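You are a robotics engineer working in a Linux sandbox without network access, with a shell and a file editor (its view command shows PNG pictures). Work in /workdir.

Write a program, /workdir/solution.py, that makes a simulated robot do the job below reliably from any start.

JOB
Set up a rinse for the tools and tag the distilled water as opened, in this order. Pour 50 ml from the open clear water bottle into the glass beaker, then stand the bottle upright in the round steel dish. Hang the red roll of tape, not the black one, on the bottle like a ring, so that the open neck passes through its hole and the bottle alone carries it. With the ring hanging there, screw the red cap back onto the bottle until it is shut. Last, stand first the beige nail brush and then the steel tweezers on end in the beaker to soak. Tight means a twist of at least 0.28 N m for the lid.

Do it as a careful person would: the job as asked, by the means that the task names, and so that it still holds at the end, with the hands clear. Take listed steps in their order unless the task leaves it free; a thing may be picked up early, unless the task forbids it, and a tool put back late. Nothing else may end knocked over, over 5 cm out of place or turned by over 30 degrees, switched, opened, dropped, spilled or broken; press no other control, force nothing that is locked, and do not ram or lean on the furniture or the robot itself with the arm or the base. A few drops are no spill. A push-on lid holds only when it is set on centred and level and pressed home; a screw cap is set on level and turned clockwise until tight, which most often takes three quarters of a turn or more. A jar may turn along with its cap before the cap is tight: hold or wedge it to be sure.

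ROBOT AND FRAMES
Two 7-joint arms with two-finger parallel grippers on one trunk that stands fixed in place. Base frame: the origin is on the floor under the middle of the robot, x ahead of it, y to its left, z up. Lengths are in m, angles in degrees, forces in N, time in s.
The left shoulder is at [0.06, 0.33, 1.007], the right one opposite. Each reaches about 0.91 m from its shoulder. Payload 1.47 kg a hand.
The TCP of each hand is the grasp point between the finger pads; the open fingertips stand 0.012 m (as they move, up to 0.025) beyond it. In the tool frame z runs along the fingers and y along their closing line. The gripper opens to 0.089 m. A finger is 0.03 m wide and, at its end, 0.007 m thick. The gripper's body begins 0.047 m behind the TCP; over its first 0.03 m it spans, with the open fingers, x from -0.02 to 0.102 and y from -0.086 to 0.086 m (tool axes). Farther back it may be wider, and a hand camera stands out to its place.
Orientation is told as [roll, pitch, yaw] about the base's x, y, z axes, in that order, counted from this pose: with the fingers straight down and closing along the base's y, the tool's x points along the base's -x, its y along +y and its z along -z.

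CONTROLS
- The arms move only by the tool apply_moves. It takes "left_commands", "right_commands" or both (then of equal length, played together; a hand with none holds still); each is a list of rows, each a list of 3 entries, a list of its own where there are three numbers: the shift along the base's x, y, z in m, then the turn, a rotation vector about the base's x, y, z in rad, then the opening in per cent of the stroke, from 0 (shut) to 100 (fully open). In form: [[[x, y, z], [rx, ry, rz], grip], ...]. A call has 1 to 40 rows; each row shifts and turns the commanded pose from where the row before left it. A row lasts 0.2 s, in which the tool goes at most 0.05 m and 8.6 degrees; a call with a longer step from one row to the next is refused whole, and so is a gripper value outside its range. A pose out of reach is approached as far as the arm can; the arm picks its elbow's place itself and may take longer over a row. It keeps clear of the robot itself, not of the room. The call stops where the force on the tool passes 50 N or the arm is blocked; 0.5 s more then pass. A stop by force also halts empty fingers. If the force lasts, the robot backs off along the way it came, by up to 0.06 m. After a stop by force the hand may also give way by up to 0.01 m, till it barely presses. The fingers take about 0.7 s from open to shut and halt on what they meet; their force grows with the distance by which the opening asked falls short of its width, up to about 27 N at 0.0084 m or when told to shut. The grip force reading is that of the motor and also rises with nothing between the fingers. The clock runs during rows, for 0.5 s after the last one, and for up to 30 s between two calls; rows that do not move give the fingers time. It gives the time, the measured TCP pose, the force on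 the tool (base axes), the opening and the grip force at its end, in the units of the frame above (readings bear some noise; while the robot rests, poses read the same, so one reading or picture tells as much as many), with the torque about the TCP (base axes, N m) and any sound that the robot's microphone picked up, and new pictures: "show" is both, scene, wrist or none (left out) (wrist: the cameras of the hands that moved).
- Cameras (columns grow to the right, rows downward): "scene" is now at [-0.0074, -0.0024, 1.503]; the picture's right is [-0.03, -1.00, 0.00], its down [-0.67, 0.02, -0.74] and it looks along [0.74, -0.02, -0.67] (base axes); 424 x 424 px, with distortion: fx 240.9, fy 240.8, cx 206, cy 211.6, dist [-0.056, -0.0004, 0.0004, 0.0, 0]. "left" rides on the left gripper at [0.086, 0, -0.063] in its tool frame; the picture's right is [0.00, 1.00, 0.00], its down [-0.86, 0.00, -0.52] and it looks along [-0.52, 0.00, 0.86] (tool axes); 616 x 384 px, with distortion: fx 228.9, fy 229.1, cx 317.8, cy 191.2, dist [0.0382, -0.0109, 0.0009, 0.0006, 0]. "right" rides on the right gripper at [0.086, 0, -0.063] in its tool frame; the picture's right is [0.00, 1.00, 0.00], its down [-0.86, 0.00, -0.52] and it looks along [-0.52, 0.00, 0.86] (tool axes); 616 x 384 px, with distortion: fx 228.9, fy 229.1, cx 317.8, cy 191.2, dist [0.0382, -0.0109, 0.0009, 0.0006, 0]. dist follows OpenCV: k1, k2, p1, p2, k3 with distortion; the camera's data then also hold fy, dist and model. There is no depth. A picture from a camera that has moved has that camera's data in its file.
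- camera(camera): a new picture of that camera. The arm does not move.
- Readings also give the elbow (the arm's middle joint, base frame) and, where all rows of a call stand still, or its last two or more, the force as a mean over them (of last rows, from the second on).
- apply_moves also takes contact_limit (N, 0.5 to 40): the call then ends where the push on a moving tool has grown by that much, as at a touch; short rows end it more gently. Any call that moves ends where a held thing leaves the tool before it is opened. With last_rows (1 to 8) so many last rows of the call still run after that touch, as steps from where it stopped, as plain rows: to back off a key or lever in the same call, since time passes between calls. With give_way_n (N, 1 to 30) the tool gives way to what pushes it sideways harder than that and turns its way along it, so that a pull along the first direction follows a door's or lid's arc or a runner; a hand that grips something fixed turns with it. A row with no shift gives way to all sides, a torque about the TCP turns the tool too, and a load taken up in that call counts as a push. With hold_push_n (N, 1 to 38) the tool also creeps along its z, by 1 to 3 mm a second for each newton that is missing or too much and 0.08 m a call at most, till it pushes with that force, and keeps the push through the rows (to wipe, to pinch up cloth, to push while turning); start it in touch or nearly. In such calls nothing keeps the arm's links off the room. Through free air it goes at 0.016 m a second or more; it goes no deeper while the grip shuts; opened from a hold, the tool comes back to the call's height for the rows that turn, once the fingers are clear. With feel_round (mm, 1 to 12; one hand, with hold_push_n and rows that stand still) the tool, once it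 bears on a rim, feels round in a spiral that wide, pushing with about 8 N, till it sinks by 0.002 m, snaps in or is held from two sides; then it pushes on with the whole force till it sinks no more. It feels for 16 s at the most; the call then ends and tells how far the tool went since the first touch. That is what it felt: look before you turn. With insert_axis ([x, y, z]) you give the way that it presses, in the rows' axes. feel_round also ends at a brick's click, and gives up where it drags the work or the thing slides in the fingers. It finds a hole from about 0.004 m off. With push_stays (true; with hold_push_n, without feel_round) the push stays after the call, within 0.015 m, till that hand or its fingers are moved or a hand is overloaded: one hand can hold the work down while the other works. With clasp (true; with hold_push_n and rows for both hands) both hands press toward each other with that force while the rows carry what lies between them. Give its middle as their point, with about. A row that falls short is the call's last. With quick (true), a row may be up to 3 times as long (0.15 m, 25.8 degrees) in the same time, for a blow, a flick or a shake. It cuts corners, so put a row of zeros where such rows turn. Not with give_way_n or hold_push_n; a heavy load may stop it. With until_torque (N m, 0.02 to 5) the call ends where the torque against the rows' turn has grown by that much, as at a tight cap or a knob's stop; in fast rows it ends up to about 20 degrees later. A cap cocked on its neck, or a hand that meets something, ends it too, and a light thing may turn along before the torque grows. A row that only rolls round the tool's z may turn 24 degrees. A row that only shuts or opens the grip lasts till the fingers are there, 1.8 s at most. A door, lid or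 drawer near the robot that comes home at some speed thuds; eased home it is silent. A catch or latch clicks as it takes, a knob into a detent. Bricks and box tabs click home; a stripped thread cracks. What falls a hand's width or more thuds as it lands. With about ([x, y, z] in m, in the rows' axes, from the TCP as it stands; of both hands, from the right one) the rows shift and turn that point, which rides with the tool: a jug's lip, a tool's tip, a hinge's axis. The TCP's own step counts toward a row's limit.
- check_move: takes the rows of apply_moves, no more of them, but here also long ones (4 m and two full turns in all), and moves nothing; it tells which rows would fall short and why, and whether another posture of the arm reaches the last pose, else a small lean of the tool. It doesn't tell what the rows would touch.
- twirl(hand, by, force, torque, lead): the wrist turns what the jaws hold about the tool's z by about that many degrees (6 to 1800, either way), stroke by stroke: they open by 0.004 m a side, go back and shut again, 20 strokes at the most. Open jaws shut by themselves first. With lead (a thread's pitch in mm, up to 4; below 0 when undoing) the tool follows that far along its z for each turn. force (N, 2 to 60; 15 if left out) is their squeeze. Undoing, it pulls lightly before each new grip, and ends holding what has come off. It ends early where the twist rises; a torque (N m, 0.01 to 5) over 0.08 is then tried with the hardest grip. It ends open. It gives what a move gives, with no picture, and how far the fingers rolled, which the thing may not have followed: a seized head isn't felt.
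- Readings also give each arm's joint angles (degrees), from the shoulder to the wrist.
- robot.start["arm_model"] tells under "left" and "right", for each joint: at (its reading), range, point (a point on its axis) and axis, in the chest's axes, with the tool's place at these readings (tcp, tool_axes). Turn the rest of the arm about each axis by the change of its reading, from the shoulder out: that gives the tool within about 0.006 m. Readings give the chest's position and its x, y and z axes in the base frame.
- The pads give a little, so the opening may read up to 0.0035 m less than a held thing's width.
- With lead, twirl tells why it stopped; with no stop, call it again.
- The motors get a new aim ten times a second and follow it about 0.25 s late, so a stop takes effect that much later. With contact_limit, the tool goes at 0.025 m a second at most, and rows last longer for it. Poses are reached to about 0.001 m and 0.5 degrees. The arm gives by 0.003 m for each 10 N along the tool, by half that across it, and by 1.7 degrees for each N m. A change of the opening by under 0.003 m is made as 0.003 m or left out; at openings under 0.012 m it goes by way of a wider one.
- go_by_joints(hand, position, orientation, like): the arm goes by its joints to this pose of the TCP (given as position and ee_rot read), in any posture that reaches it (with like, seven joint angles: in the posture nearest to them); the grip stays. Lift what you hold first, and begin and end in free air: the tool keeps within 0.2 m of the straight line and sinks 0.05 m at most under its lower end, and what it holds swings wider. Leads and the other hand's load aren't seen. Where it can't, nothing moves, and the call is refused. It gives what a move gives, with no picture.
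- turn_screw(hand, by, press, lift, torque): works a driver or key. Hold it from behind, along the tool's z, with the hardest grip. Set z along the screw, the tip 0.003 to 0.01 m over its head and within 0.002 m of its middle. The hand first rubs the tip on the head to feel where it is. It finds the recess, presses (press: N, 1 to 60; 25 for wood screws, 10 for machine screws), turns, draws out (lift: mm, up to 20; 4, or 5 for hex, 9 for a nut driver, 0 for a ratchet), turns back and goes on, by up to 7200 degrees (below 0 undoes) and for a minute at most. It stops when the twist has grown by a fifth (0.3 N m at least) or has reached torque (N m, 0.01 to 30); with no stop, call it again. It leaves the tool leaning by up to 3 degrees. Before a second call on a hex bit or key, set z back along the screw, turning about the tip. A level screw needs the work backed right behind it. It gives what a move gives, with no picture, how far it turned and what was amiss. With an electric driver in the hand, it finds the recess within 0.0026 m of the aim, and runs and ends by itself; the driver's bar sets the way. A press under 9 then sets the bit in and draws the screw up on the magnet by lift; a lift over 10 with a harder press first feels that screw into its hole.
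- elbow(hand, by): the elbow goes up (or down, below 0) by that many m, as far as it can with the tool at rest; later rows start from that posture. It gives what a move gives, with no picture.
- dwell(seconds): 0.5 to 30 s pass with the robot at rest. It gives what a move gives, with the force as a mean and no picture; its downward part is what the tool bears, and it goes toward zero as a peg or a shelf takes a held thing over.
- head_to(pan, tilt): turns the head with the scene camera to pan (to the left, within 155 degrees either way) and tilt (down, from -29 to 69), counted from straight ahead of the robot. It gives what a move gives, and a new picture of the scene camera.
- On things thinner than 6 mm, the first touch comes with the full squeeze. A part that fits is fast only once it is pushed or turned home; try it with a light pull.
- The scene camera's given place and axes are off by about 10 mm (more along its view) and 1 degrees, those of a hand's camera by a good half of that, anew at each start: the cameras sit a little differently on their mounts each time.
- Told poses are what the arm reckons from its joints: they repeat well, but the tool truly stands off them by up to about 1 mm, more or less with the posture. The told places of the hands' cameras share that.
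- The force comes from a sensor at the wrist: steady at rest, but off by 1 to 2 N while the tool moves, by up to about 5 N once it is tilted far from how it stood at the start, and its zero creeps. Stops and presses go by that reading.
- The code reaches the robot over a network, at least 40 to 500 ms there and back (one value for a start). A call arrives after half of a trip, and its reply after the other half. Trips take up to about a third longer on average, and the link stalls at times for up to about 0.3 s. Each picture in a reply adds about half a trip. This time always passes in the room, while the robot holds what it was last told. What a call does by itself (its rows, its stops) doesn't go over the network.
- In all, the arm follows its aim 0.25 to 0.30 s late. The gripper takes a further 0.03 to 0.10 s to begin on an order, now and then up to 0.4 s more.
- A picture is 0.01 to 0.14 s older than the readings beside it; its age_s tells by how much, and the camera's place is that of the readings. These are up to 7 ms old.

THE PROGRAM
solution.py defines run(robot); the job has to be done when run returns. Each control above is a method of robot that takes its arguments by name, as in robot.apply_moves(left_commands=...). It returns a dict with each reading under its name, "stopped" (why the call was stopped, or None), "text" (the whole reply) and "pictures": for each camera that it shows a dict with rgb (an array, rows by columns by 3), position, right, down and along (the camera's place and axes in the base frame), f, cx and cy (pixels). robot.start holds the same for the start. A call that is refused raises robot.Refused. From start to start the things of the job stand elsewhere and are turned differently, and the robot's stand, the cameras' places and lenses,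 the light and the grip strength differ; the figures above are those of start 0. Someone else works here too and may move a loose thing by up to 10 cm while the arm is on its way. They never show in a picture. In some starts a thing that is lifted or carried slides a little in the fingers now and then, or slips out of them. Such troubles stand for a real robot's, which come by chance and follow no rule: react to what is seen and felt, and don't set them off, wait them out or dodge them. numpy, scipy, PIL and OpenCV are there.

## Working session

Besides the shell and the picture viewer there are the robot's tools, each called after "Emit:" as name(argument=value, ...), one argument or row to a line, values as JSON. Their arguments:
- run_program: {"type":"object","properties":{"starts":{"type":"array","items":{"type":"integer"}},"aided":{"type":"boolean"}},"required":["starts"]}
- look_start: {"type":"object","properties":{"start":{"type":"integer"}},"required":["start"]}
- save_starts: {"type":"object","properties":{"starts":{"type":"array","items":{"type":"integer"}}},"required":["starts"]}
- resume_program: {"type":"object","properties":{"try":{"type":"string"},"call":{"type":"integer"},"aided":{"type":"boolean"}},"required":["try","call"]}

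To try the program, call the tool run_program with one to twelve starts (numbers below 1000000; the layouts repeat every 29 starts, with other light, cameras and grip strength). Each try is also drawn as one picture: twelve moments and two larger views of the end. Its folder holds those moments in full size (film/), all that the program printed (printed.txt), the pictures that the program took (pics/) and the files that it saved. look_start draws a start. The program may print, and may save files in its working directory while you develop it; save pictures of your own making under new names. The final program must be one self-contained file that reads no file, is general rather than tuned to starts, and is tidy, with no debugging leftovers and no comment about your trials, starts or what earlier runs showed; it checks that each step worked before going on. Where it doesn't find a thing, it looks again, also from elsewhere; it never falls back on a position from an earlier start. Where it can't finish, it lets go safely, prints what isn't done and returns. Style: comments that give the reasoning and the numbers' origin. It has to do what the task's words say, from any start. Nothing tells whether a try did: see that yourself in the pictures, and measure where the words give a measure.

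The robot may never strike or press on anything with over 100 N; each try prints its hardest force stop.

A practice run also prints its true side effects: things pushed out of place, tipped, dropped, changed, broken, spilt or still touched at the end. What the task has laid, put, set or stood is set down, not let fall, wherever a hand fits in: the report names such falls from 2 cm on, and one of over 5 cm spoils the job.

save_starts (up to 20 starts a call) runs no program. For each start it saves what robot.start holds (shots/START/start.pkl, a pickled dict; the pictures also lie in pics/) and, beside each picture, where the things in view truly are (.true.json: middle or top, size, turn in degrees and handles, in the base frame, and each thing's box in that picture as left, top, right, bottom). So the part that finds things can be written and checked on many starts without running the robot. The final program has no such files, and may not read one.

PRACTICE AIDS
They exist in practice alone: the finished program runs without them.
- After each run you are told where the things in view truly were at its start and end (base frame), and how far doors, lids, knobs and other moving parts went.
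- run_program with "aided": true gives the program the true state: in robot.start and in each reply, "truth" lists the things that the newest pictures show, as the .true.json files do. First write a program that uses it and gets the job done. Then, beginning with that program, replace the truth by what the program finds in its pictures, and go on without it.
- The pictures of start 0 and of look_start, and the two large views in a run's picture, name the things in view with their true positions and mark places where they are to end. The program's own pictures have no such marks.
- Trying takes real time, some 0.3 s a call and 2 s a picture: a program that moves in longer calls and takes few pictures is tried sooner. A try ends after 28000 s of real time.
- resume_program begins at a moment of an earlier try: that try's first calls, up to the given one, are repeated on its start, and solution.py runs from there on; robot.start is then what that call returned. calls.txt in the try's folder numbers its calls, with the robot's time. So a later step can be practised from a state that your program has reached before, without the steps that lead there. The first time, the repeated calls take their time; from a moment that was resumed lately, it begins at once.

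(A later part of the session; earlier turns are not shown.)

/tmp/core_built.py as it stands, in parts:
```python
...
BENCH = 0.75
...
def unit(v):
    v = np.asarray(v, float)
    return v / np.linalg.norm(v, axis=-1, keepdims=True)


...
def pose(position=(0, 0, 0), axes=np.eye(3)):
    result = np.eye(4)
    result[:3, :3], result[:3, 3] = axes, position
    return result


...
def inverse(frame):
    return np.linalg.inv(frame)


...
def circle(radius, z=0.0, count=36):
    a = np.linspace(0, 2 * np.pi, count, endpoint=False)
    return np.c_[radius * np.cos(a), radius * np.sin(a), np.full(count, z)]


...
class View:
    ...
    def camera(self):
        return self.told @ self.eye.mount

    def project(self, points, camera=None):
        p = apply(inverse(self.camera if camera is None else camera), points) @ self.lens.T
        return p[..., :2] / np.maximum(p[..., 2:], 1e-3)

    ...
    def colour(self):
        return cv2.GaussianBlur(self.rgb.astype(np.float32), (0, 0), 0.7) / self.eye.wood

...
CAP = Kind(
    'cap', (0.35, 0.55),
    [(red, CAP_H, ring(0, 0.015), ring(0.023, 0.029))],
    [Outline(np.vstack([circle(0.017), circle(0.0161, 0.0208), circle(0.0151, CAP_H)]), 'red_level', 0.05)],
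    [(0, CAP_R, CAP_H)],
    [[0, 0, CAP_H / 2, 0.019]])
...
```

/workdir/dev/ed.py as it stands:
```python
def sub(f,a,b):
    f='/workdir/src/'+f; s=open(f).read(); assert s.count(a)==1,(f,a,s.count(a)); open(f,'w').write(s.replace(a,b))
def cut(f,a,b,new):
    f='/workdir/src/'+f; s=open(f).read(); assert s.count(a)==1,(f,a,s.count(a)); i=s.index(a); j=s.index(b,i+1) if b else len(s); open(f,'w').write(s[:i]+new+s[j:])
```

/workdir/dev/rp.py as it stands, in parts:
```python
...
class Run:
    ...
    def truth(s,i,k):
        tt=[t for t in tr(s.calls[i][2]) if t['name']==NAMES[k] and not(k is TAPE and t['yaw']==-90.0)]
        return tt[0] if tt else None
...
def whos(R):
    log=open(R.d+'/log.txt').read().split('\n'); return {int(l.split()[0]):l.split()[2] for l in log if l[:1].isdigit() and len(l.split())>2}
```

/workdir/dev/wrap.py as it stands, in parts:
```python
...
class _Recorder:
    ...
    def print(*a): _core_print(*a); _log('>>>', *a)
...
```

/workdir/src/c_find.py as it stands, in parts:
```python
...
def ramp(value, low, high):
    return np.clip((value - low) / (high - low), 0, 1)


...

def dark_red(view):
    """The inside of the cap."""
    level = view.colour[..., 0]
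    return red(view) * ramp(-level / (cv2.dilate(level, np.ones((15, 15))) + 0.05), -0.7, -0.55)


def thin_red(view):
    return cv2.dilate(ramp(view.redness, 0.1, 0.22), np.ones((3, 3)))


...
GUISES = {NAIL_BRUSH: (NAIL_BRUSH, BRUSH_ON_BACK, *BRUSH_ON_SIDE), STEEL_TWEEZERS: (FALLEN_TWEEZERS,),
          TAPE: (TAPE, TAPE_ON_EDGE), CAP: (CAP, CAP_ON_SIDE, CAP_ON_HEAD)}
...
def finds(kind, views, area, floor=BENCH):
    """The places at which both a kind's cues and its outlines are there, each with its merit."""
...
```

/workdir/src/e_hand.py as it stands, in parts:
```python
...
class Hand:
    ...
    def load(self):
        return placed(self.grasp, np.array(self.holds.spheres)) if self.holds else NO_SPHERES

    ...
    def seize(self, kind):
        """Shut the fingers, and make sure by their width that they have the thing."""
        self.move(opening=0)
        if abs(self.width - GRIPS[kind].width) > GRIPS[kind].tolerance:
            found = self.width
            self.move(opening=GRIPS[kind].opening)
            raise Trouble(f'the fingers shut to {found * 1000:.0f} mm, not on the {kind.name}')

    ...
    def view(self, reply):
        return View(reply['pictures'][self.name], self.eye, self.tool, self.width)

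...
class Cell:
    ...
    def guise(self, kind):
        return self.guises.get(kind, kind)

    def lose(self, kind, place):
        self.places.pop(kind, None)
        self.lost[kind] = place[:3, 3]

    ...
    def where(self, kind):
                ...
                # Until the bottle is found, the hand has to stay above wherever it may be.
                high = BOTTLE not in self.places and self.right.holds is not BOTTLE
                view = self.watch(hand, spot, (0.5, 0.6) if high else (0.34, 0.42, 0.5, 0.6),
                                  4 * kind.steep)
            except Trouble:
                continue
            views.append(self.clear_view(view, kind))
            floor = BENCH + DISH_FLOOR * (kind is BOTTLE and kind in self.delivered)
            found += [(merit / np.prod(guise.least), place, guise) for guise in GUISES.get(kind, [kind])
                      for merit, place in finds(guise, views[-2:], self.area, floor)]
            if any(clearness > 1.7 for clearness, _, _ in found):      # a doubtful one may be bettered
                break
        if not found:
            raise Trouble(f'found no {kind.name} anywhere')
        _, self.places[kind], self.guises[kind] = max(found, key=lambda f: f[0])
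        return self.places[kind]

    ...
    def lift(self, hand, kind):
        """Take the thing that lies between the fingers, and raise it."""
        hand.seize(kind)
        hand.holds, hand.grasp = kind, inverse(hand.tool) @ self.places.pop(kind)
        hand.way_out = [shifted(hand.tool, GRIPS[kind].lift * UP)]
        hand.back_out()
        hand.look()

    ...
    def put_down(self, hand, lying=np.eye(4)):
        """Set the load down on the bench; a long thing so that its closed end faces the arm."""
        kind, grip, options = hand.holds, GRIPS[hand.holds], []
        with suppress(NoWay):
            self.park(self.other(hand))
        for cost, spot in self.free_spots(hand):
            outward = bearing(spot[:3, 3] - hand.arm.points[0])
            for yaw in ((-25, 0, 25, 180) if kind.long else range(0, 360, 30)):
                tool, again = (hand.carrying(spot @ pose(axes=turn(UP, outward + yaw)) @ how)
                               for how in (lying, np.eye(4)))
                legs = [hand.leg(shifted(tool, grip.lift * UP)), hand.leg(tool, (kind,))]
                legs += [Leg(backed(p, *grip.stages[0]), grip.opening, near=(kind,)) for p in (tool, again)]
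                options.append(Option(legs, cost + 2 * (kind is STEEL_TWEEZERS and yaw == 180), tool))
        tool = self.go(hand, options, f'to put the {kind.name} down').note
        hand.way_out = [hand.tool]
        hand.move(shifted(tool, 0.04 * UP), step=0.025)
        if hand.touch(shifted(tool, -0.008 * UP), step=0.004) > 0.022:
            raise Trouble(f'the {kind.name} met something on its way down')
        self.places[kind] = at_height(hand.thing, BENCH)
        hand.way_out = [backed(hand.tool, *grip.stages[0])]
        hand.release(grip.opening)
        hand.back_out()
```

```bash
cd /workdir; cat src/f_job.py
```

```text
# ------------------------------------------------------------------------------------- pouring

AMOUNT = 50.0                # ml
ENOUGH = AMOUNT - 2          # as the shortest run lets out about 4 ml
ML = 0.00981                 # what a millilitre of water weighs
EMPTY_BOTTLE = 0.5           # N; with it, the model below has 2.25 N begin to run at 92 degrees
RISE = 0.000298              # of the water for each ml: the beaker's 25 ml marks are 7.45 mm apart
FIRST_SEEN = 3.0             # ml; a thinner film shows only as a few glints
WATER = replace(BEAKER, outlines=[Outline(circle(0.0327, 0, 60), 'redness', -0.008)])


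def first_drop(weight):
    """The tilt at which a bottle of this weight begins to run: where its water reaches the lip."""
    heights, step = np.linspace(0.003, BOTTLE_H, 120, retstep=True)
    radii = np.interp(heights, [SHOULDER_H, NECK_H], [BOTTLE_R - 0.001, MOUTH_R - 0.003])
    tilts = np.arange(110, 30, -0.5)
    level = radii[-1] - (BOTTLE_H - heights) / np.tan(np.radians(tilts))[:, None]
    level = np.clip(level / radii, -1, 1)
    kept = (radii ** 2 * (np.arccos(level) - level * np.sqrt(1 - level ** 2))).sum(1) * step * 1e6
    return np.interp((weight - EMPTY_BOTTLE) / ML, kept, tilts)


def gauge(view, beaker):
    """The ml in the beaker, read from the height of the water's greenish surface; or None.

    The error in the beaker's place shifts all readings from one viewpoint alike, by some 3 ml.
    The surface has a redness 0.03 to 0.04 below that of its surroundings, the dry floor 0.018 at most.
    """
    facing = pose(beaker[:3, 3], turn(UP, bearing(beaker[:3, 3] - view.camera[:3, 3])))
    surface, support = max((fit(WATER, [view], shifted(facing, height * UP), np.array([0, 0.004, 0.01, 0, 0, 0]))
                            for height in (0.006, 0.013, 0.02)), key=lambda fitted: fitted[1])
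    inside, outside = (np.median(sample(view.redness, view.project(apply(surface, circle(radius)))))
                       for radius in (0.026, 0.042))
    if support < 0.65 or outside - inside < 0.023:
        return None
    return (surface[2, 3] - beaker[2, 3] - BEAKER_FLOOR) / RISE


def likelihood(error, spread):
    """Near to a normal density, but with tails that a stray reading cannot empty."""
    return (1 + (error / spread) ** 2 / 6) ** -3.5


class Stream:
    """How much has run out: many guesses at how the bottle runs, weighed against what is measured.

    As gauged on this bottle, each degree beyond the first drop lets out 30 ml in the end, and
    what is still to come falls off with a time constant of 5.6 s.
    """
    PER_DEGREE, FADE = 30, 5.6

    def __init__(self, onset):
        self.chance = np.random.default_rng(0)
        off, (a, b) = self.chance.uniform(-3, 3, 40000), self.chance.normal(size=(2, 40000))
        self.onset, self.weights = onset + off, likelihood(off, 0.35)
        self.per_degree, self.fade = self.PER_DEGREE * np.exp(0.1 * a), self.FADE * np.exp(0.15 * b)
        self.out = np.zeros(len(off))
        self.gauge_error = None  # of the readings from the present viewpoint

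    def mean(self, values):
        return np.average(values, weights=self.weights)

    @property
    def amount(self):
        return self.mean(self.out)

    def to_come(self, tilt):
        return np.maximum(self.per_degree * (tilt - self.onset) - self.out, 0)

    def tilt_for(self, more):
        """The tilt that would let out so much more in the end."""
        return self.mean(self.onset + (self.out + more) / self.per_degree)

    def seconds_for(self, more, tilt):
        return -self.FADE * np.log(1 - more / max(self.mean(self.to_come(tilt)), 1.2 * more))

    def ran(self, tilt, seconds):
        self.out += self.to_come(tilt) * (1 - np.exp(-seconds / self.fade))
        self.onset += self.chance.normal(0, 0.07, len(self.onset))       # the bottle shifts in the pads

    def weighed(self, loss):
        self.weights *= likelihood(loss - self.out, 5)

    def gauged(self, reading):
        """The first reading comes soon after the last dry one, which brackets the gauge's error."""
        too_little = 1 - ramp(self.out, FIRST_SEEN - 2, FIRST_SEEN + 2)
        if reading is None:
            self.weights *= too_little + 0.2                             # or the picture was poor
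            return
        if self.gauge_error is None:
            self.weights *= (1.01 - too_little) * likelihood(reading - self.out, 3.5)
            self.gauge_error = np.clip(reading - self.amount, -10, 10)
        else:
            self.weights *= likelihood(reading - self.gauge_error - self.out, 1.5)
        self.out[:] = reading - self.gauge_error


# ------------------------------------------------------------------------------------- the job

HOLD_H = 0.11                    # where the bottle is held for its cap, clear of the other hand
RING_H = 0.202                   # the tape's underside, once it rests on the bottle's shoulder
CAP_SET_H = 0.227                # the cap's rim, once it is set on the thread


class Job(Cell):
    """The steps. Each can be begun again after a Trouble, and then does what is still missing."""

    def __init__(self, robot):
        super().__init__(robot)
        self.stream = None       # what is known of the water that has run out
        self.tare = 0.0          # what the right hand weighs when it is empty
        self.brush = None        # how it stands, in the beaker's axes
        self.gap = None          # from the beaker's axis to the room beside the brush

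    def dish_poses(self, azimuth):
        """With the bottle over the dish, where its foot clears the beaker too, and down in it."""
        hand, dish = self.right, self.where(DISH)
        down = pose(dish[:3, 3] + DISH_FLOOR * UP, hand.upright(2, azimuth))
        return hand.carrying(at_height(down, BENCH + BEAKER_H + 0.02)), hand.carrying(down)

    def within_reach(self, dish):
        """The nearest place in which the right hand can stand the bottle and the left one cap it.

        The distances from the shoulders are 2.5 cm less than the arms' models allow for that.
        """
        for hand, reach in ((self.right, 0.875), (self.left, 0.62)):
            out = (dish[:3, 3] - hand.arm.points[0]) * [1, 1, 0]
            dish = shifted(dish, -unit(out) * max(np.linalg.norm(out) - reach, 0))
        return dish

    def draw_dish_near(self):
        """If the dish is out of reach, the left hand hooks its shut fingers in and draws it back."""
        hand, dish = self.left, self.where(DISH)
        pull = difference(dish, self.within_reach(dish))[0]
        if np.linalg.norm(pull) < 0.018:
            return
        with suppress(NoWay):
            self.park(self.right)
        options = []
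        for yaw, pitch in product(range(0, 360, 30), (0, 20, -20)):
            tips = pose(dish[:3, 3] + (DISH_FLOOR + 0.012) * UP, from_angles([0, pitch, yaw]))
            tool = shifted(backed(tips, tip_reach(0)), 0.025 * unit(pull))
            end = shifted(tool, pull + 0.027 * unit(pull))       # they meet the wall 0.052 from its middle
            options.append(Option([Leg(backed(tool, 0.09), 0)] + [
                Leg(p, 0, near=(DISH,)) for p in (tool, end, shifted(end, 0.08 * UP - 0.02 * unit(pull)))],
                abs(pitch) / 50))
        over, down, end, out = (leg.tool for leg in self.go(hand, options, 'to the dish').legs)
        self.confirm(DISH, hand.look())
        hand.way_out = [over]
        if hand.touch(down, step=0.005) > 0.004:
            raise Trouble('the fingers met something on their way into the dish')
        hand.way_out = [out]
        hand.move(end, step=0.008)
        self.places[DISH] = shifted(dish, pull)

    def take_bottle(self):
        hand = self.right
        if hand.holds is BOTTLE:
            return
        bottle, dish = self.where(BOTTLE), self.within_reach(self.where(DISH))

        def then(tool):
            # The posture cannot be changed later, so it has to allow the pour and the dish too.
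            lifted = shifted(tool, 0.13 * UP)
            over = pose([*dish[:2, 3], lifted[2, 3]],
                        axes_from(heading(bearing(dish[:3, 3] - hand.arm.points[0]) + 5), UP))
            return [Leg(p, 0.07, near=(BOTTLE,))
                    for p in (lifted, lifted @ pose(axes=turn(UP, 105)), lifted, over)]

        self.reach_for(hand, BOTTLE, side_grasps(GRASP_H, bearing(bottle[:3, 3] - hand.arm.points[0])),
                       then)
        self.tare = hand.weight()
        self.lift(hand, BOTTLE)

    def spout(self, azimuth, tilt, back=0.0):
        """The tool's pose that holds the bottle at this tilt, with its lip over the beaker.

        The heights keep the bottle's side 2 cm from the rim. Drawn back, the hand is higher than the
        beaker; the camera sees all of the rim from 8 cm back, and the water too from 16 cm.
        """
        hand, along, right = self.right, heading(azimuth), heading(azimuth - 90)
        roll = turn(along, tilt)
        height = np.interp(tilt, [0, 45, 70, 80, 90], [0.27, 0.19, 0.06, 0.035, 0.022])
        lip = self.where(BEAKER)[:3, 3] + (BEAKER_H + height) * UP - 0.005 * right
        if back:
            lip += 0.03 * right - back * along + np.interp(tilt, [45, 70], [0, 0.065]) * UP
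        return hand.carrying(pose(lip - roll @ (BOTTLE_H * UP + MOUTH_R * right),
                                  roll @ hand.upright(2, azimuth)))

    def pour(self):
        hand = self.right
        self.take_bottle()
        onset = first_drop(hand.weight() - self.tare)
        self.stream = self.stream or Stream(onset)
        self.where(BEAKER)
        self.park(self.left)
        rest = onset - 3 - 0.15 * abs(onset - 92)       # the model is surest near 92 degrees
        steep = min(70, rest - 10)

        def lead_in(azimuth):
            return [self.spout(azimuth, tilt, 0.08) for tilt in (0, steep * 0.65, steep)]

        options = [Option([hand.leg(tool) for tool in lead_in(azimuth) + [self.spout(azimuth, steep, 0.16)]]
                          + [hand.leg(self.spout(azimuth, tilt), (BEAKER,)) for tilt in (steep, onset + 6)],
                          abs(azimuth - 15) / 100, azimuth) for azimuth in range(-30, 81, 10)]
        azimuth = self.go(hand, options, 'to the beaker').note
        hand.way_out = lead_in(azimuth)[::-1]
        hand.move(*lead_in(azimuth)[1:], step=0.03, degrees=6)
        self.confirm(BEAKER, hand.look(), trust=0.4)
        self.fill(azimuth, (steep, (steep + rest) / 2, rest))
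        print(f'poured {self.stream.amount:.0f} ml')
        hand.back_out()

    def fill(self, azimuth, tilts):
        """Let out a little at a time, and draw back in between to see how high the water stands."""
        hand, stream, way_out = self.right, self.stream, self.right.way_out
        beaker, viewpoint = self.places[BEAKER], self.spout(azimuth, tilts[0], 0.16)
        stream.gauge_error, full = None, None
        for _ in range(15):
            hand.move(viewpoint, step=0.025)
            hand.way_out = way_out
            view = hand.look()
            self.glance(view)
            stream.gauged(gauge(view, beaker))
            if stream.amount > ENOUGH:
                return
            hand.way_out = [self.spout(azimuth, tilts[0])] + way_out
            hand.move(*(self.spout(azimuth, tilt) for tilt in tilts), step=0.02, degrees=3)
            weight = hand.weight()
            full = full or weight + stream.amount * ML
            stream.weighed((full - weight) / ML)
            self.confirm(BEAKER, hand.look(), trust=0)
            hand.move(self.spout(azimuth, tilts[-1]))
            # Sips until the water shows; then four fifths of what is missing, as a run may give more.
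            unseen = stream.gauge_error is None and stream.amount < 10
            if stream.amount < ENOUGH:
                self.let_run(azimuth, tilts[-1], 2.5 if unseen else 0.8 * (AMOUNT - stream.amount))
            hand.move(*(self.spout(azimuth, tilt) for tilt in tilts[-2::-1]), step=0.02, degrees=4)
        raise Trouble('no more water comes out of the bottle')

    def let_run(self, azimuth, rest, more):
        """Tilt as if for 8 ml more than is wanted, and back to `rest` in time.

        The wrist misses a tilt by up to 0.3 degrees, so the time follows from the tilt as it reads.
        Going back at once leaves the water 1.3 s, and each row that stands still 0.2 s more.
        """
        hand, stream = self.right, self.stream
        hand.move(self.spout(azimuth, stream.tilt_for(more + 8)), degrees=3)
        tilt, began = lean(hand.thing), self.readings['t']
        still = max(round((stream.seconds_for(more, tilt) - 1.3) / 0.2), 0)
        hand.move(*[hand.tool] * still, self.spout(azimuth, rest), degrees=3)
        stream.ran(tilt, self.readings['t'] - began)

    def stand_bottle(self):
        if BOTTLE not in self.delivered:
            self.set_in_dish()

        def seen(view):
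            views = [self.clear_view(v) for v in (view, self.left.look())]
            place = track(BOTTLE, views, self.places[BOTTLE])
            if place is not None:
                self.places[BOTTLE] = place
            return place is not None

        self.verify(BOTTLE, self.right, shifted(self.where(BOTTLE), SHOULDER_H * UP), seen,
                    'the bottle is not standing in the dish')
        if apart(self.places[BOTTLE], self.places[DISH]) > DISH_FLOOR_R - BOTTLE_R:
            self.delivered.discard(BOTTLE)
            raise Trouble('the bottle is not standing on the flat of the dish')

    def set_in_dish(self):
        """The bottle hides the dish from its own hand, so the other hand's camera guides it."""
        hand = self.right
        self.take_bottle()
        self.draw_dish_near()
        self.park(self.left)
        options = [Option([hand.leg(over), hand.leg(down, (DISH,)),
                           Leg(backed(down, 0.13), STROKE, near=(DISH,))], abs(azimuth - 42) / 100, azimuth)
                   for azimuth in range(0, 91, 10) for over, down in [self.dish_poses(azimuth)]]
        azimuth = self.go(hand, options, 'to the dish').note
        self.confirm(DISH, self.watch(self.left, self.places[DISH][:3, 3] + DISH_H * UP))
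        hand.look()
        over, down = self.dish_poses(azimuth)
        hand.way_out = [over]
        hand.move(shifted(down, (DISH_H - DISH_FLOOR + 0.012) * UP), step=0.025)
        self.confirm(DISH, self.left.look())
        hand.look()
        short = hand.touch(shifted(self.dish_poses(azimuth)[1], -0.012 * UP), step=0.004)
        if not 0.002 < short < 0.022:
            raise Trouble('the bottle did not meet the floor of the dish')
        self.places[BOTTLE] = pose([*hand.thing[:2, 3], BENCH + DISH_FLOOR])
        self.deliver(hand, STROKE, backed(hand.tool, 0.13))

    def deliver(self, hand, opening, *way_out):
        self.delivered.add(hand.holds)
        hand.way_out = list(way_out)
        hand.release(opening)
        hand.back_out()

    def on_neck(self, azimuth, height, back=0.0):
        """The left tool's pose with its load on the bottle's axis; `back` is away from the camera."""
        hand, bottle = self.left, self.places[BOTTLE]
        return hand.carrying(pose(bottle[:3, 3] + height * UP - back * heading(azimuth),
                                  hand.upright(0, azimuth)))

    def bring_to_neck(self, lowest, roll=0):
        """Bring the left hand's load over the neck, with the camera looking straight down on it."""
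        hand, options = self.left, []
        for azimuth in range(0, 360, 15):
            over = self.on_neck(azimuth, BOTTLE_H + 0.025)
            legs = [hand.leg(self.on_neck(azimuth, BOTTLE_H + 0.04, 0.05))]
            legs += [hand.leg(over @ pose(axes=turn(UP, a)), (BOTTLE,)) for a in (-roll, roll, 0)]
            options.append(Option(legs + [hand.leg(self.on_neck(azimuth, lowest), (BOTTLE,))], 0, azimuth))
        return self.go(hand, options, 'to the neck').note

    def lower_on_neck(self, azimuth, seat):
        """Lower the load over the neck until it rests. Returns how far above its seat that is."""
        hand = self.left
        hand.move(self.on_neck(azimuth, BOTTLE_H + 0.009), step=0.02)
        hand.way_out = [shifted(hand.tool, 0.03 * UP)]
        hand.look()
        hand.move(self.on_neck(azimuth, BOTTLE_H + 0.004))
        return hand.touch(self.on_neck(azimuth, seat - 0.008)) - 0.008

    def hang_tape(self):
        hand = self.left
        if TAPE not in self.delivered:
            self.where(BOTTLE)
            self.set_upright(hand, TAPE)
            self.take(hand, TAPE, top_grasps(TAPE, 0.005))
            azimuth = self.bring_to_neck(RING_H)
            self.confirm(BOTTLE, hand.look())
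            if abs(self.lower_on_neck(azimuth, RING_H)) > 0.007:
                raise Trouble('the tape did not come down on the shoulder of the bottle')
            self.deliver(hand, STROKE, self.on_neck(azimuth, BOTTLE_H + 0.025),
                         self.on_neck(azimuth, BOTTLE_H + 0.04, 0.05))
        self.verify(TAPE, hand, shifted(self.places[BOTTLE], RING_H * UP), self.see_ring,
                    'the tape is not hanging on the bottle')

    def see_ring(self, view):
        """Whether the tape hangs on the bottle. It centres itself, so it marks the neck too."""
        before = self.places[BOTTLE]
        ring = track(TAPE, [self.clear_view(view)], shifted(before, RING_H * UP))
        if ring is not None:
            self.places[BOTTLE] = shifted(ring, -RING_H * UP)
            if apart(ring, before) > MOVED:
                raise Trouble('the bottle had been moved')
        return ring is not None

    def screw_cap(self):
        hand, helper = self.left, self.right
        if CAP in self.delivered:
            return
        self.set_upright(hand, CAP)
        self.take(hand, CAP, top_grasps(CAP, 0.009))
        azimuth = self.bring_to_neck(CAP_SET_H, roll=60)
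        if not self.see_ring(hand.look()):
            raise Trouble('the ring is no longer to be seen on the bottle')
        self.hold_bottle()
        self.see_ring(hand.look())                # the fingers draw the bottle to their middle
        if self.lower_on_neck(azimuth, CAP_SET_H) > 0.008:
            hand.play(rows_through([hand.tool] * 3, 0), hold_push_n=5, feel_round=4)
        if abs(hand.thing[2, 3] - self.places[BOTTLE][2, 3] - CAP_SET_H) > 0.007:
            raise Trouble('the cap did not come down on the thread')
        self.tighten()
        self.deliver(hand, GRIPS[CAP].opening, *hand.way_out)
        helper.release(STROKE)
        helper.back_out()

    def tighten(self):
        """Turn the cap until it resists with 0.4 N m, safely above the 0.28 that count as tight.

        That takes about three quarters of a turn. A cap that is cocked on its thread resists much
        sooner, and is taken off again.
        """
        hand, turned = self.left, dict(hand='left', force=25)
        reply = hand.command('twirl', by=900, torque=0.4, lead=3, **turned)
        if 'torque' not in (reply['stopped'] or '') or abs(reply['fingers rolled']) < 180:
            hand.command('twirl', by=-540, torque=0.6, lead=-3, **turned)
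            raise Trouble('the cap did not screw down tight')

    def hold_bottle(self):
        hand = self.right
        options = [Option([Leg(backed(tool, 0.13, 0.03), STROKE),
                           Leg(tool, STROKE, near=(BOTTLE,))], cost, grasp)
                   for cost, grasp in side_grasps(HOLD_H, 42) for tool in [self.places[BOTTLE] @ grasp]]
        grasp = self.go(hand, options, 'to the bottle').note
        hand.way_out = [backed(self.places[BOTTLE] @ grasp, 0.11), hand.tool]
        self.see_ring(self.left.look())
        hand.move(backed(self.places[BOTTLE] @ grasp, 0.07), step=0.03)
        if hand.touch(self.places[BOTTLE] @ grasp, force=3, step=0.005) > 0.004:
            raise Trouble('the fingers met something on their way to the bottle')
        hand.seize(BOTTLE)

    def on_end(self, size, azimuth, offset, height):
        """The right tool's pose with its load upended, the free end this far over the beaker's floor."""
        hand = self.right
        free = -np.sign(inverse(hand.grasp)[0, 3])
        axes = axes_from(heading(azimuth), -free * UP)
        end = self.places[BEAKER][:3, 3] + offset + (BEAKER_FLOOR + height) * UP
        return hand.carrying(pose(end - axes @ [free * size[0] / 2, 0, size[2] / 2], axes))

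    def soak(self, kind, size, grasps, offset, play):
        """Stand a tool in the beaker, `offset(azimuth)` from its axis. Returns the tool's pose."""
        hand, over = self.right, BEAKER_H + 0.015
        self.take(hand, kind, grasps)
        self.where(BEAKER)
        self.park(self.left)
        options = []
        for azimuth in range(0, 360, 20):
            above, inside = (self.on_end(size, azimuth, offset(azimuth), h) for h in (over, 0.01))
            # A camera below the fingers sees all of the rim from a little way back and up; one
            # above them has to look past them.
            shifts = ([0.06 * heading(azimuth) + 0.05 * UP] if above[2, 0] < 0 else
                      [0.09 * heading(azimuth) + side * 0.12 * above[:3, 1] for side in (1, -1)])
            options += [Option([hand.leg(shifted(above, shift)), hand.leg(above), hand.leg(inside, (BEAKER,)),
                                Leg(backed(inside, 0.06, 0.06), hand.width + play, near=(BEAKER,))], 0, azimuth)
                        for shift in shifts]
        azimuth = self.go(hand, options, 'to the beaker').note
        self.confirm(BEAKER, hand.look(), trust=0.5)
        hand.move(self.on_end(size, azimuth, offset(azimuth), over), step=0.025)
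        hand.way_out = [hand.tool]
        hand.look()
        # The brush is hardly longer than the beaker is deep, so a finger meets the rim while its
        # end is still 1 to 2 cm over the floor. The tweezers reach the floor.
        height = hand.touch(self.on_end(size, azimuth, offset(azimuth), -0.008), step=0.004) - 0.008
        if not -0.007 < height < 0.024:
            raise Trouble(f'the {kind.name} did not come down to the floor of the beaker')
        standing = shifted(hand.thing, -height * UP)
        self.let_go_in_beaker(play)
        return standing

    def let_go_in_beaker(self, play):
        """Open the fingers by `play`. Where they reach into the beaker, they first rise for room."""
        hand, opening = self.right, self.right.width + play
        fingers = placed(hand.tool, finger_spheres(hand.width))
        inside = BENCH + BEAKER_H - (fingers[:, 2] - fingers[:, 3]).min()
        for rise in (0.001 + 0.3 * max(inside, 0), 0.008, 0.008):
            hand.move(shifted(hand.tool, rise * UP))
            hand.move(opening=opening)
            if hand.width > opening - 0.0015:
                break
            hand.move(opening=0)                  # wedged in the rim, they would lift the beaker
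        self.deliver(hand, opening, backed(hand.tool, 0.04, 0.01), backed(hand.tool, 0.06, 0.06))

    def soak_brush(self):
        if NAIL_BRUSH not in self.delivered:
            if not self.right.holds:
                self.where(NAIL_BRUSH)
            ways = [(0.7, 72, -1, 0.024), (0.9, 82, -1, 0.022), (1.1, 92, -1, 0.021)]
            if self.guise(NAIL_BRUSH) is not BRUSH_ON_BACK:    # there, only steep fingers reach its wood
                ways += [(0, 50, 1, 0.027), (0.2, 42, 1, 0.027), (0.2, 60, 1, 0.026)]
            grasps = [(cost, end_grasp(NAIL_BRUSH, BRUSH[0], end, tilt, camera, depth, 0.003))
                      for end in (1, -1) for cost, tilt, camera, depth in ways]
            # Its bristles go near the wall, which leaves room behind its flat back.
            standing = self.soak(NAIL_BRUSH, BRUSH, grasps, lambda azimuth: -0.004 * heading(azimuth), 0.0055)
            self.brush = inverse(self.places[BEAKER]) @ standing
        self.verify(NAIL_BRUSH, self.right, shifted(self.where(BEAKER), BEAKER_H * UP), self.see_brush,
                    'the nail brush is not standing in the beaker', from_here=False)

    def see_brush(self, view):
        """Whether the brush stands in the beaker. Also finds the widest room beside it."""
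        beaker = self.confirm(BEAKER, view)
        place, support = fit(self.guise(NAIL_BRUSH), [view], beaker @ self.brush,
                             np.array([0.001, 0.006, 0.006, 0.2, 0.08, 0.08]), slack=0.012)
        if support > 0.4:
            spots = circle(0.022)
            lines = apply(inverse(place) @ beaker, spots[:, None] + np.outer([0.005, BEAKER_H], UP))
            outside = np.maximum(abs(lines - BRUSH[2] / 2 * UP) - BRUSH / 2, 0)
            self.gap = spots[np.argmax(np.linalg.norm(outside, axis=2).min(1))]
        return support > 0.4

    def soak_tweezers(self):
        if STEEL_TWEEZERS not in self.delivered:
            # They lie only 9 mm high, so the fingertips go right down to the bench.
            grasps = [(cost, end_grasp(STEEL_TWEEZERS, TWEEZERS[0], -1, tilt, camera, 0.021, 0.0005))
                      for cost, tilt, camera in ((0, 90, -1), (0.4, 80, -1), (0.6, 100, -1), (1, 70, -1),
                                                 (1.5, 60, 1))]
            self.soak(STEEL_TWEEZERS, TWEEZERS, grasps, lambda azimuth: self.gap, 0.018)
        # They were felt on the beaker's floor, but hardly show there; on the bench they would.
        view = self.watch(self.right, self.where(BEAKER)[:3, 3] + BEAKER_H * UP, (0.2, 0.26), 10)
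        beaker = self.confirm(BEAKER, view)
        fallen = find(STEEL_TWEEZERS, [view], beaker[:2, 3] + [[-0.16], [0.16]])
        if fallen is not None and apart(fallen, beaker) > 0.06:
            self.delivered.discard(STEEL_TWEEZERS)
            self.lose(STEEL_TWEEZERS, fallen)
            raise Trouble('the tweezers have fallen beside the beaker')

    def clear_hands(self):
        for hand in self.hands:
            self.park(hand)

    def recover(self, regrasp):
        """Bring both hands back into free air. The left goes first, as it works above the right."""
        for hand in self.hands:
            if not hand.holds and hand.opening == 0:
                hand.release(min(hand.width + 0.02, STROKE))
            hand.back_out()
        for hand in self.hands:
            if hand.holds and regrasp:
                self.put_down(hand)


def persist(job, name, step):
    """Try a step up to seven times. After every third failure, what is held is taken anew."""
    for failures in range(7):
        try:
            if failures:
                job.recover(regrasp=failures % 3 == 0)
            step()
            return True
        except Trouble as trouble:
            print(f'{name}: {trouble}')
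    return False


def run(robot):
    job = Job(robot)
    steps = [('look the bench over', job.survey),
             ('pour 50 ml into the beaker', job.pour),
             ('stand the bottle in the dish', job.stand_bottle),
             ('hang the red tape on the bottle', job.hang_tape),
             ('screw the cap on', job.screw_cap),
             ('stand the nail brush in the beaker', job.soak_brush),
             ('stand the tweezers in the beaker', job.soak_tweezers)]
    while steps and persist(job, *steps[0]):
        steps.pop(0)
    persist(job, 'let go', lambda: job.recover(regrasp=True))
    persist(job, 'take the hands away', job.clear_hands)
    print('not done: ' + '; '.join(name for name, _ in steps) if steps else 'done')
```

```bash
cd /workdir; sed -n 1,140p src/b_camera.py; cat dev/ed.py; sed -n 1,30p dev/t89.py
```

```text
# ------------------------------------------------------------------------------------- cameras

class Eye:
    """What is learnt about one hand camera: how it really sits, and how it shows the bench."""

    def __init__(self):
        self.mount = np.eye(4)
        self.wood = np.ones(3, np.float32)


class View:
    """One undistorted picture of a hand camera, with the tool's pose when it was taken."""

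    def __init__(self, picture, eye, tool, width):
        self.eye, self.tool, self.width = eye, tool, width
        self.lens = np.array([[picture['f'], 0, picture['cx']],
                              [0, picture['fy'], picture['cy']], [0, 0, 1.0]])
        self.told = pose(picture['position'],
                         np.column_stack([picture[k] for k in ('right', 'down', 'along')]))
        self.size = picture['rgb'].shape[1::-1]
        maps = cv2.initUndistortRectifyMap(self.lens, np.array(picture['dist'], float), None,
                                           self.lens, self.size, cv2.CV_32FC1)
        self.rgb = cv2.remap(picture['rgb'], *maps, cv2.INTER_CUBIC, None, cv2.BORDER_REPLICATE)
        self.covered = cv2.remap(np.ones(self.size[::-1], np.float32), *maps, cv2.INTER_LINEAR)

    @property
    def camera(self):
        return self.told @ self.eye.mount

    def project(self, points, camera=None):
        p = apply(inverse(self.camera if camera is None else camera), points) @ self.lens.T
        return p[..., :2] / np.maximum(p[..., 2:], 1e-3)

    def rays(self, pixels):
        """Directions in the camera's own axes."""
        return np.c_[pixels, np.ones(len(pixels))] @ np.linalg.inv(self.lens).T

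    def without(self, bodies):
        """This view, less what the bodies cover. Each is the hull of spheres (x, y, z, radius)."""
        ball = np.vstack([np.roll(circle(1.08, count=12), k, 1) for k in range(3)])
        other = copy.copy(self)
        other.clear = self.clear.copy()
        for spheres in bodies:
            points = (spheres[:, None, :3] + (spheres[:, None, 3:] + 0.003) * ball).reshape(-1, 3)
            points = points[apply(inverse(self.camera), points)[:, 2] > 0.01]
            if len(points):
                cv2.fillConvexPoly(other.clear, cv2.convexHull(self.project(points).astype(np.int32)), 0)
        return other

    @cached_property
    def clear(self):
        """1 where the picture shows the room, 0 on the hand's own fingers."""
        mask = self.covered.copy()
        tip, inner = tip_reach(self.width), self.width / 2
        plate = [[x, y, z] for x in (-0.016, 0.016) for y in (inner - 0.001, inner + 0.014)
                 for z in (tip - 0.002, tip - 0.05)]
        link = [[x, y, z] for x in (-0.012, 0.016)
                for y, z in ((inner - 0.004, tip - 0.045), (inner + 0.016, tip - 0.04),
                             (0.06 + 0.6 * inner, tip - 0.075), (inner - 0.004, tip - 0.07))]
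        for part in (plate, link):
            for side in (1, -1):
                pixels = self.project(apply(self.tool, np.array(part) * [1, side, 1]))
                cv2.fillConvexPoly(mask, cv2.convexHull(pixels.astype(np.int32)), 0)
        return mask

    # Colours are divided by that of the bench, which cancels the camera's cast: bare wood then
    # has equal channels in light and in shadow.
    @cached_property
    def colour(self):
        return cv2.GaussianBlur(self.rgb.astype(np.float32), (0, 0), 0.7) / self.eye.wood

    @cached_property
    def grey(self):
        return self.colour.mean(2)

    @cached_property
    def redness(self):
        r, g = self.colour[..., 0], self.colour[..., 1]
        return (r - g) / (r + g + 0.1)

    @cached_property
    def yellowness(self):
        g, b = self.colour[..., 1], self.colour[..., 2]
        return (g - b) / (g + b + 0.1)

    @cached_property
    def red_level(self):
        """Unlike the ratio above this is linear, so a blurred edge stays in its place."""
        return self.colour[..., 0] - self.colour[..., 1]

    @cached_property
    def warm_level(self):
        return self.colour[..., 0] - self.colour[..., 2]

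    @cached_property
    def shade(self):
        """Lower than the wood's both where steel is dark and where it glints, white as it is."""
        return self.colour[..., 0] + self.warm_level

    @cached_property
    def thin_dark(self):
        """By what share a line of up to 9 px is darker than its surroundings."""
        around = cv2.morphologyEx(self.grey, cv2.MORPH_CLOSE,
                                  cv2.getStructuringElement(cv2.MORPH_ELLIPSE, (9, 9)))
        return (around - self.grey) / (around + 0.05)


def sample(image, pixels):
    pixels = pixels.astype(np.float32).reshape(len(pixels), -1, 2)
    return cv2.remap(image, pixels, None, cv2.INTER_LINEAR)


def edge_offsets(image, pixels, normals, reach, scale=None):
    """How far along each normal the image falls most steeply (in px), and by how much."""
    steps = np.arange(-reach - 1.5, reach + 1.6, 0.5)
    profile = sample(image, pixels[:, None] + steps[:, None] * normals[:, None])
    fall = profile[:, :-4] - profile[:, 4:]
    return peak_offsets(fall, steps[2:-2], reach)


def line_offsets(image, pixels, normals, reach, scale):
    """How far along each normal a dark line of 2 mm lies (in px), and by what share it is darker."""
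    steps = np.arange(-reach - 0.5, reach + 0.6, 0.5)
    half = 0.001 * scale[:, None]

    def profile(aside):
        return sample(image, pixels[:, None] + (steps + aside)[..., None] * normals[:, None])

    middle = (profile(-0.6 * half) + profile(0 * half) + profile(0.6 * half)) / 3
    beside = np.array([profile(side * (1.3 * half + 2.5)) for side in (1, -1)])
    darker = (beside.min(0) + beside.mean(0) - 2 * middle) / (beside.sum(0) + 0.1)
    # The lens spreads a line over some 3 px, so a thinner one looks paler than it is.
    return peak_offsets(darker * np.clip(1.5 / half, 1, 2.5), steps, reach)


def peak_offsets(response, steps, reach):
    """The best local peak of each row, nearer ones preferred, to a fraction of a step."""
    before, middle, after = response[:, :-2], response[:, 1:-1], response[:, 2:]
    peaks = np.where((middle >= before) & (middle > after), middle, 0)
def sub(f,a,b):
    f='/workdir/src/'+f; s=open(f).read(); assert s.count(a)==1,(f,a,s.count(a)); open(f,'w').write(s.replace(a,b))
def cut(f,a,b,new):
    f='/workdir/src/'+f; s=open(f).read(); assert s.count(a)==1,(f,a,s.count(a)); i=s.index(a); j=s.index(b,i+1) if b else len(s); open(f,'w').write(s[:i]+new+s[j:])
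from rp import *
import re,sys
def virt(v,b,size=240,half=0.06,z=0.02):
    c=v.camera[:3,3]; t=b[:3,3]+z*UP; f=unit(t-c); r=unit(np.cross(f,UP)); d=np.cross(f,r)
    g=np.linspace(-half,half,size); P=t+g[None,:,None]*r+g[:,None,None]*d
    return cv2.remap(v.rgb,v.project(P).astype(np.float32),None,cv2.INTER_CUBIC)
if __name__=='__main__':
  out=[]
  for d in sorted(glob.glob('/workdir/runs/02[01]_start*')):
    R=Run(d); W=whos(R); log=open(d+'/log.txt').read()
    m=re.findall(r'fit beaker 0\.[6-9]\d at \((.*?),(.*?),',log)[-1]; b=pose([float(m[0])/1000,float(m[1])/1000,BENCH]); est=re.findall(r'poured (\d+)',log)[0]
    a=max(i for i in W if 'let_run' in W[i]); e=min(i for i in W if 'let_go_in' in W[i]); best=[]
    for i in R.looks():
        if a<i<e:
            v=R.view(i); p=v.project(b[:3,3]+0.01*UP); c=v.camera[:3,3]-b[:3,3]
            if apply(inverse(v.camera),b[:3,3])[2]>0 and 30<p[0]<586 and 30<p[1]<354 and np.linalg.norm(c)<0.45 and v.clear[int(p[1]),int(p[0])]:
                el=np.degrees(np.arcsin(unit(c)[2])); im=virt(v,b); cv2.putText(im,f'{d[-3:]} {i} el{el:.0f} d{100*np.linalg.norm(c):.0f} {est}',(2,12),0,.45,(255,0,0)); best.append((el,im))
    out+=[x[1] for x in sorted(best,key=lambda x:x[0])[:2]]
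  sheet(out[:24],6)
```

```bash
cd /workdir/dev; export OMP_NUM_THREADS=1 OPENBLAS_NUM_THREADS=1; cat > /tmp/e1.py <<'EOF'
from ed import *
cut('c_find.py','def dark_red(view):','def thin_red', '''def dark_red(view):
    """The cap's inside has 0.4 to 0.6 of the red that the wood has; its top has 0.9 or more."""
    level = cv2.blur(view.colour[..., 0], (3, 3))
    return (ramp(view.redness, 0.08, 0.2)
            * ramp(-level / (cv2.dilate(level, np.ones((25, 25))) + 0.05), -0.75, -0.6))


''')
sub('e_hand.py','''            found += [(merit / np.prod(guise.least), place, guise) for guise in GUISES.get(kind, [kind])
                      for merit, place in finds(guise, views[-2:], self.area, floor)]
''','''            for guise in GUISES.get(kind, [kind]):
                for merit, place in finds(guise, views[-2:], self.area, floor):
                    # Only from above is it plain which way up a thing lies.
                    steepness = unit(view.camera[:3, 3] - place[:3, 3])[2] if kind in GUISES else 1
                    found.append((merit / np.prod(guise.least) * steepness ** 2, place, guise))
''')
sub('e_hand.py','''        hand.seize(kind)
        hand.holds, hand.grasp = kind, inverse(hand.tool) @ self.places.pop(kind)
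''','''        place = self.places[kind]
        self.lose(kind, place)                    # if the fingers miss it, it has to be sought anew
        hand.seize(kind)
        hand.holds, hand.grasp = kind, inverse(hand.tool) @ place
''')
EOF
PYTHONPATH=. python3 /tmp/e1.py; cat rp.py | head -60; cat core.py | head -20
```

```text
from core import *
class Run:
    def __init__(s,d):
        s.d=d=d if d.startswith('/') else '/workdir/runs/'+d; s.calls=pickle.load(open(d+'/calls.pkl','rb')); s.eyes={h:Eye() for h in HANDS}; s.state=[]; cur={}
        for n,a,r in s.calls:
            if isinstance(r,dict): cur={**cur,**r}
            s.state.append(cur)
        try: cal=pickle.load(open(d+'/cal.pkl','rb'))
        except FileNotFoundError:
            V=[s.view(i,h) for i in range(5) for h in HANDS]; calibrate(V); learn_wood(V); cal={h:(e.mount,e.wood) for h,e in s.eyes.items()}; pickle.dump(cal,open(d+'/cal.pkl','wb'))
        for h in HANDS: s.eyes[h].mount,s.eyes[h].wood=cal[h]
    def file(s,i,h):
        idx=[j for j,c in enumerate(s.calls) if isinstance(c[2],dict) and h in (c[2].get('pictures') or {})]
        F=sorted(glob.glob(f'{s.d}/pics/*_{h}.png')); assert len(F)==len(idx),(len(F),len(idx)); return F[idx.index(i)]
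    def pic(s,i,h): return dict(s.calls[i][2]['pictures'][h],rgb=cv2.imread(s.file(i,h))[...,::-1].copy())
    def view(s,i,h=None):
        h=h or s.calls[i][1]['camera']; r=s.state[i]
        return View(s.pic(i,h),s.eyes[h],pose(r[h+'_position'],from_angles(r[h+'_ee_rot'])),r[h+'_gripper_width'])
    def looks(s): return [i for i,c in enumerate(s.calls) if c[0]=='camera']
    def truth(s,i,k):
        tt=[t for t in tr(s.calls[i][2]) if t['name']==NAMES[k] and not(k is TAPE and t['yaw']==-90.0)]
        return tt[0] if tt else None
    def place(s,i,k):
        t=s.truth(i,k)
        if t is None: return None
        if k in (BEAKER,DISH): return pose([*t['top'][:2],BENCH])
        return pose(np.array(t['centre'])-[0,0,t['size'][2]/2],turn(UP,t['yaw']*k.long))
def whos(R):
    log=open(R.d+'/log.txt').read().split('\n'); return {int(l.split()[0]):l.split()[2] for l in log if l[:1].isdigit() and len(l.split())>2}
import glob,os,sys,pickle,time,json
_src=''.join(open(f).read() for f in sorted(glob.glob('/workdir/src/*.py')))
open('/tmp/core_built.py','w').write(_src)
sys.path.insert(0,'/tmp')
from core_built import *
import core_built as C
np.set_printoptions(precision=2,suppress=True,linewidth=180)
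def tr(rep):
    t=rep['truth']
    return t['things'] if isinstance(t,dict) else t
def mkviews(L,eyes=None):
    eyes=eyes or {h:Eye() for h in HANDS}
    return [View(r['pictures'][h],eyes[h],pose(r[h+'_position'],from_angles(r[h+'_ee_rot'])),r[h+'_gripper_width']) for r in L for h in HANDS],eyes
def survey_views(f):
    L=pickle.load(open(f,'rb')); V,eyes=mkviews(L); cal=pickle.load(open('/workdir/dev/cal2.pkl','rb'))
    key=[k for k in cal if k.split('/')[-2]==f.split('/')[-2]][0]
    for h in HANDS: eyes[h].mount,eyes[h].wood=cal[key][h]
    return L,V
NAMES={BOTTLE:'distilled water bottle',BEAKER:'beaker',DISH:'parts dish',TAPE:'insulating tape',CAP:'lid',NAIL_BRUSH:'nail brush',STEEL_TWEEZERS:'tweezers'}
def overlay(v,kind,p,size=260,pad=1.5,label=''):
```

```bash
cd /workdir/dev; export OMP_NUM_THREADS=1 OPENBLAS_NUM_THREADS=1; cat > /tmp/e1.py <<'EOF'
from ed import *
sub('e_hand.py','''        place = self.places[kind]
        self.lose(kind, place)                    # if the fingers miss it, it has to be sought anew
        hand.seize(kind)
        hand.holds, hand.grasp = kind, inverse(hand.tool) @ place
''','''        try:
            hand.seize(kind)
        except Trouble:
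            if kind in GUISES:                    # it may lie otherwise than it seemed to
                self.lose(kind, self.places[kind])
            raise
        hand.holds, hand.grasp = kind, inverse(hand.tool) @ self.places.pop(kind)
''')
sub('e_hand.py','''        """Set the load down on the bench; a long thing so that its closed end faces the arm."""''',
'''        """Set the load down on the bench, turned by `lying`; the tweezers with their tips away."""''')
EOF
PYTHONPATH=. python3 /tmp/e1.py; (time python3 t116.py 026_start304 026_start305 026_start306 026_start307 2>&1 | grep cap | tr '|' '\n' | awk '{printf "%s |", $0} END {print ""}') 2>&1 | fold -w 200 & (timeout 500 python3 t117.py; python3 -c "
import pickle,numpy as np
S=pickle.load(open('capdark.pkl','rb'))
print('upright cue',np.percentile([s[2] for s in S if not s[0]],[50,90,99,100])); print('head',sorted(round(float(s[2]),2) for s in S if s[0]))"); wait
```

```text
393 13 [0.9  0.92 0.93 0.94]
upright cue [0.         0.00517922 0.01361146 0.10637417]
head [0.52, 0.62, 0.82, 0.93, 0.94, 0.96, 0.97, 0.98, 1.0, 1.0, 1.0, 1.0, 1.0]
304 cap 9:t0 el48 0.0/0.0/0.0  | 11:t0 el34 0.0/0.0/0.0  | 15:t0 el38 0.0/0.0/0.0  | 25:t0 el60 3.3/2.2/0.0 e4  | 47:t0 el41 4.5/3.3/0.0 e2  | 62:t90 el76 0.0/4.7/0.0 e3 h90  | 65:t90 el82 0.0/4.7/0.0
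 e3 h91  | 68:t90 el44 2.9/3.0/0.0 e4 h3  | 71:t90 el82 3.0/4.3/2.2 e3 h90  | 74:t90 el41 2.7/0.0/0.0 e11 WRONG  | 89:t180 el76 4.2/2.6/6.6 e3  | 92:t180 el83 2.8/2.2/6.0 e3  | 95:t180 el44 4.9/3.3/6.
5 e4  | 98:t180 el81 2.4/1.5/4.5 e3  | 101:t180 el28 2.6/0.0/4.0 e2  | 116:t180 el80 0.0/1.6/3.0 e3  | 119:t180 el56 4.9/2.9/7.0 e3  | 122:t180 el31 3.1/0.0/4.2 e3  | 125:t180 el64 4.2/2.5/6.4 e3  | 1
28:t180 el67 3.5/2.5/5.7 e3  | 143:t180 el63 3.4/3.0/5.8 e3 |305 cap 42:t0 el41 4.6/3.5/0.0 e2  | 57:t90 el80 2.5/5.0/0.0 e0 h92  | 60:t90 el82 0.0/4.7/0.0 e1 h90  | 63:t90 el44 0.0/4.9/0.0 e2 h88  | 
66:t90 el82 2.2/4.6/1.0 e1 h92  | 69:t90 el41 2.9/2.4/0.0 e9 WRONG  | 84:t180 el80 5.1/2.8/7.2 e1  | 87:t180 el83 3.9/0.0/7.0 e1  | 90:t180 el44 4.8/3.7/6.3 e2  | 93:t180 el82 3.4/2.3/5.9 e1  | 135:t1
80 el41 4.4/0.0/6.0 e1 |306 cap 22:t0 el66 1.9/1.5/2.7 e1 WRONG  | 42:t0 el42 4.6/0.0/0.0 e1  | 57:t90 el77 2.1/4.2/0.0 e1 h93  | 60:t90 el84 0.0/4.1/0.0 e1 h91  | 63:t90 el45 3.7/4.2/4.5 e7 WRONG  | 
66:t90 el82 2.2/4.0/2.0 e2 h93  | 69:t90 el68 0.0/3.8/0.0 e1 h97  | 84:t90 el68 0.0/3.4/0.0 e1 h98  | 99:t90 el67 0.0/3.3/0.0 e2 h97  | 129:t90 el46 0.0/5.1/0.0 e1 h98  | 138:t90 el55 2.7/5.1/0.0 e1 h
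95  | 141:t90 el25 2.5/0.0/2.8 e14 WRONG  | 143:t90 el15 0.0/3.3/0.0 e8 h88  | 147:t90 el19 0.0/3.3/0.0 e7 h87  | 156:t90 el49 0.0/3.4/0.0 e3 h28 |307 cap 42:t0 el43 4.6/0.0/0.0 e2  | 57:t90 el76 0.0/
4.6/0.0 e1 h90  | 60:t90 el84 0.0/4.8/0.0 e0 h91  | 63:t90 el45 3.3/3.4/0.0 e0 h8  | 66:t90 el82 3.0/5.0/2.0 e1 h92  | 69:t90 el42 3.0/0.0/0.0 e7 WRONG  | 84:t180 el75 4.1/2.4/6.5 e1  | 87:t180 el84 1
.6/0.0/4.7 e0  | 90:t180 el45 5.0/2.9/6.4 e2  | 93:t180 el81 5.0/2.9/7.1 e1  | 96:t180 el24 4.3/3.2/5.9 e4  | 98:t180 el13 4.7/0.0/6.4 e10  | 102:t180 el18 4.0/0.0/5.8 e6  | 111:t180 el76 0.0/1.6/3.2 
e1  | 114:t180 el51 4.8/0.0/6.7 e1  | 117:t180 el29 4.2/2.6/5.9 e3  | 120:t180 el60 4.8/0.0/6.9 e1  | 138:t180 el54 5.0/0.0/7.1 e1 |

real	0m23.092s
user	0m22.593s
sys	0m0.178s
```

```bash
cd /workdir/dev; export OMP_NUM_THREADS=1 OPENBLAS_NUM_THREADS=1; cat > t118.py <<'EOF'
from t89 import *
R=Run('026_start306'); v=R.view(22); t=R.truth(22,CAP); p=pose([*t['centre'][:2],BENCH]); px=v.project(np.array(t['centre'])); print(px,np.linalg.norm(v.camera[:3,3]-p[:3,3]),whos(R)[22])
a=v.rgb.copy(); b=(np.dstack([dark_red(v)]*3)*255).astype(np.uint8)
cv2.circle(a,tuple(px.astype(int)),25,(0,255,0)); 
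cv2.imwrite('/workdir/v/a.png',cv2.resize(np.hstack([a,b])[...,::-1],None,fx=1.3,fy=1.3))
EOF
python3 t118.py
```

```text
[236.52  90.26] 0.3853850899547602 _experiment/attempt/flat/pictures/watch/look
```

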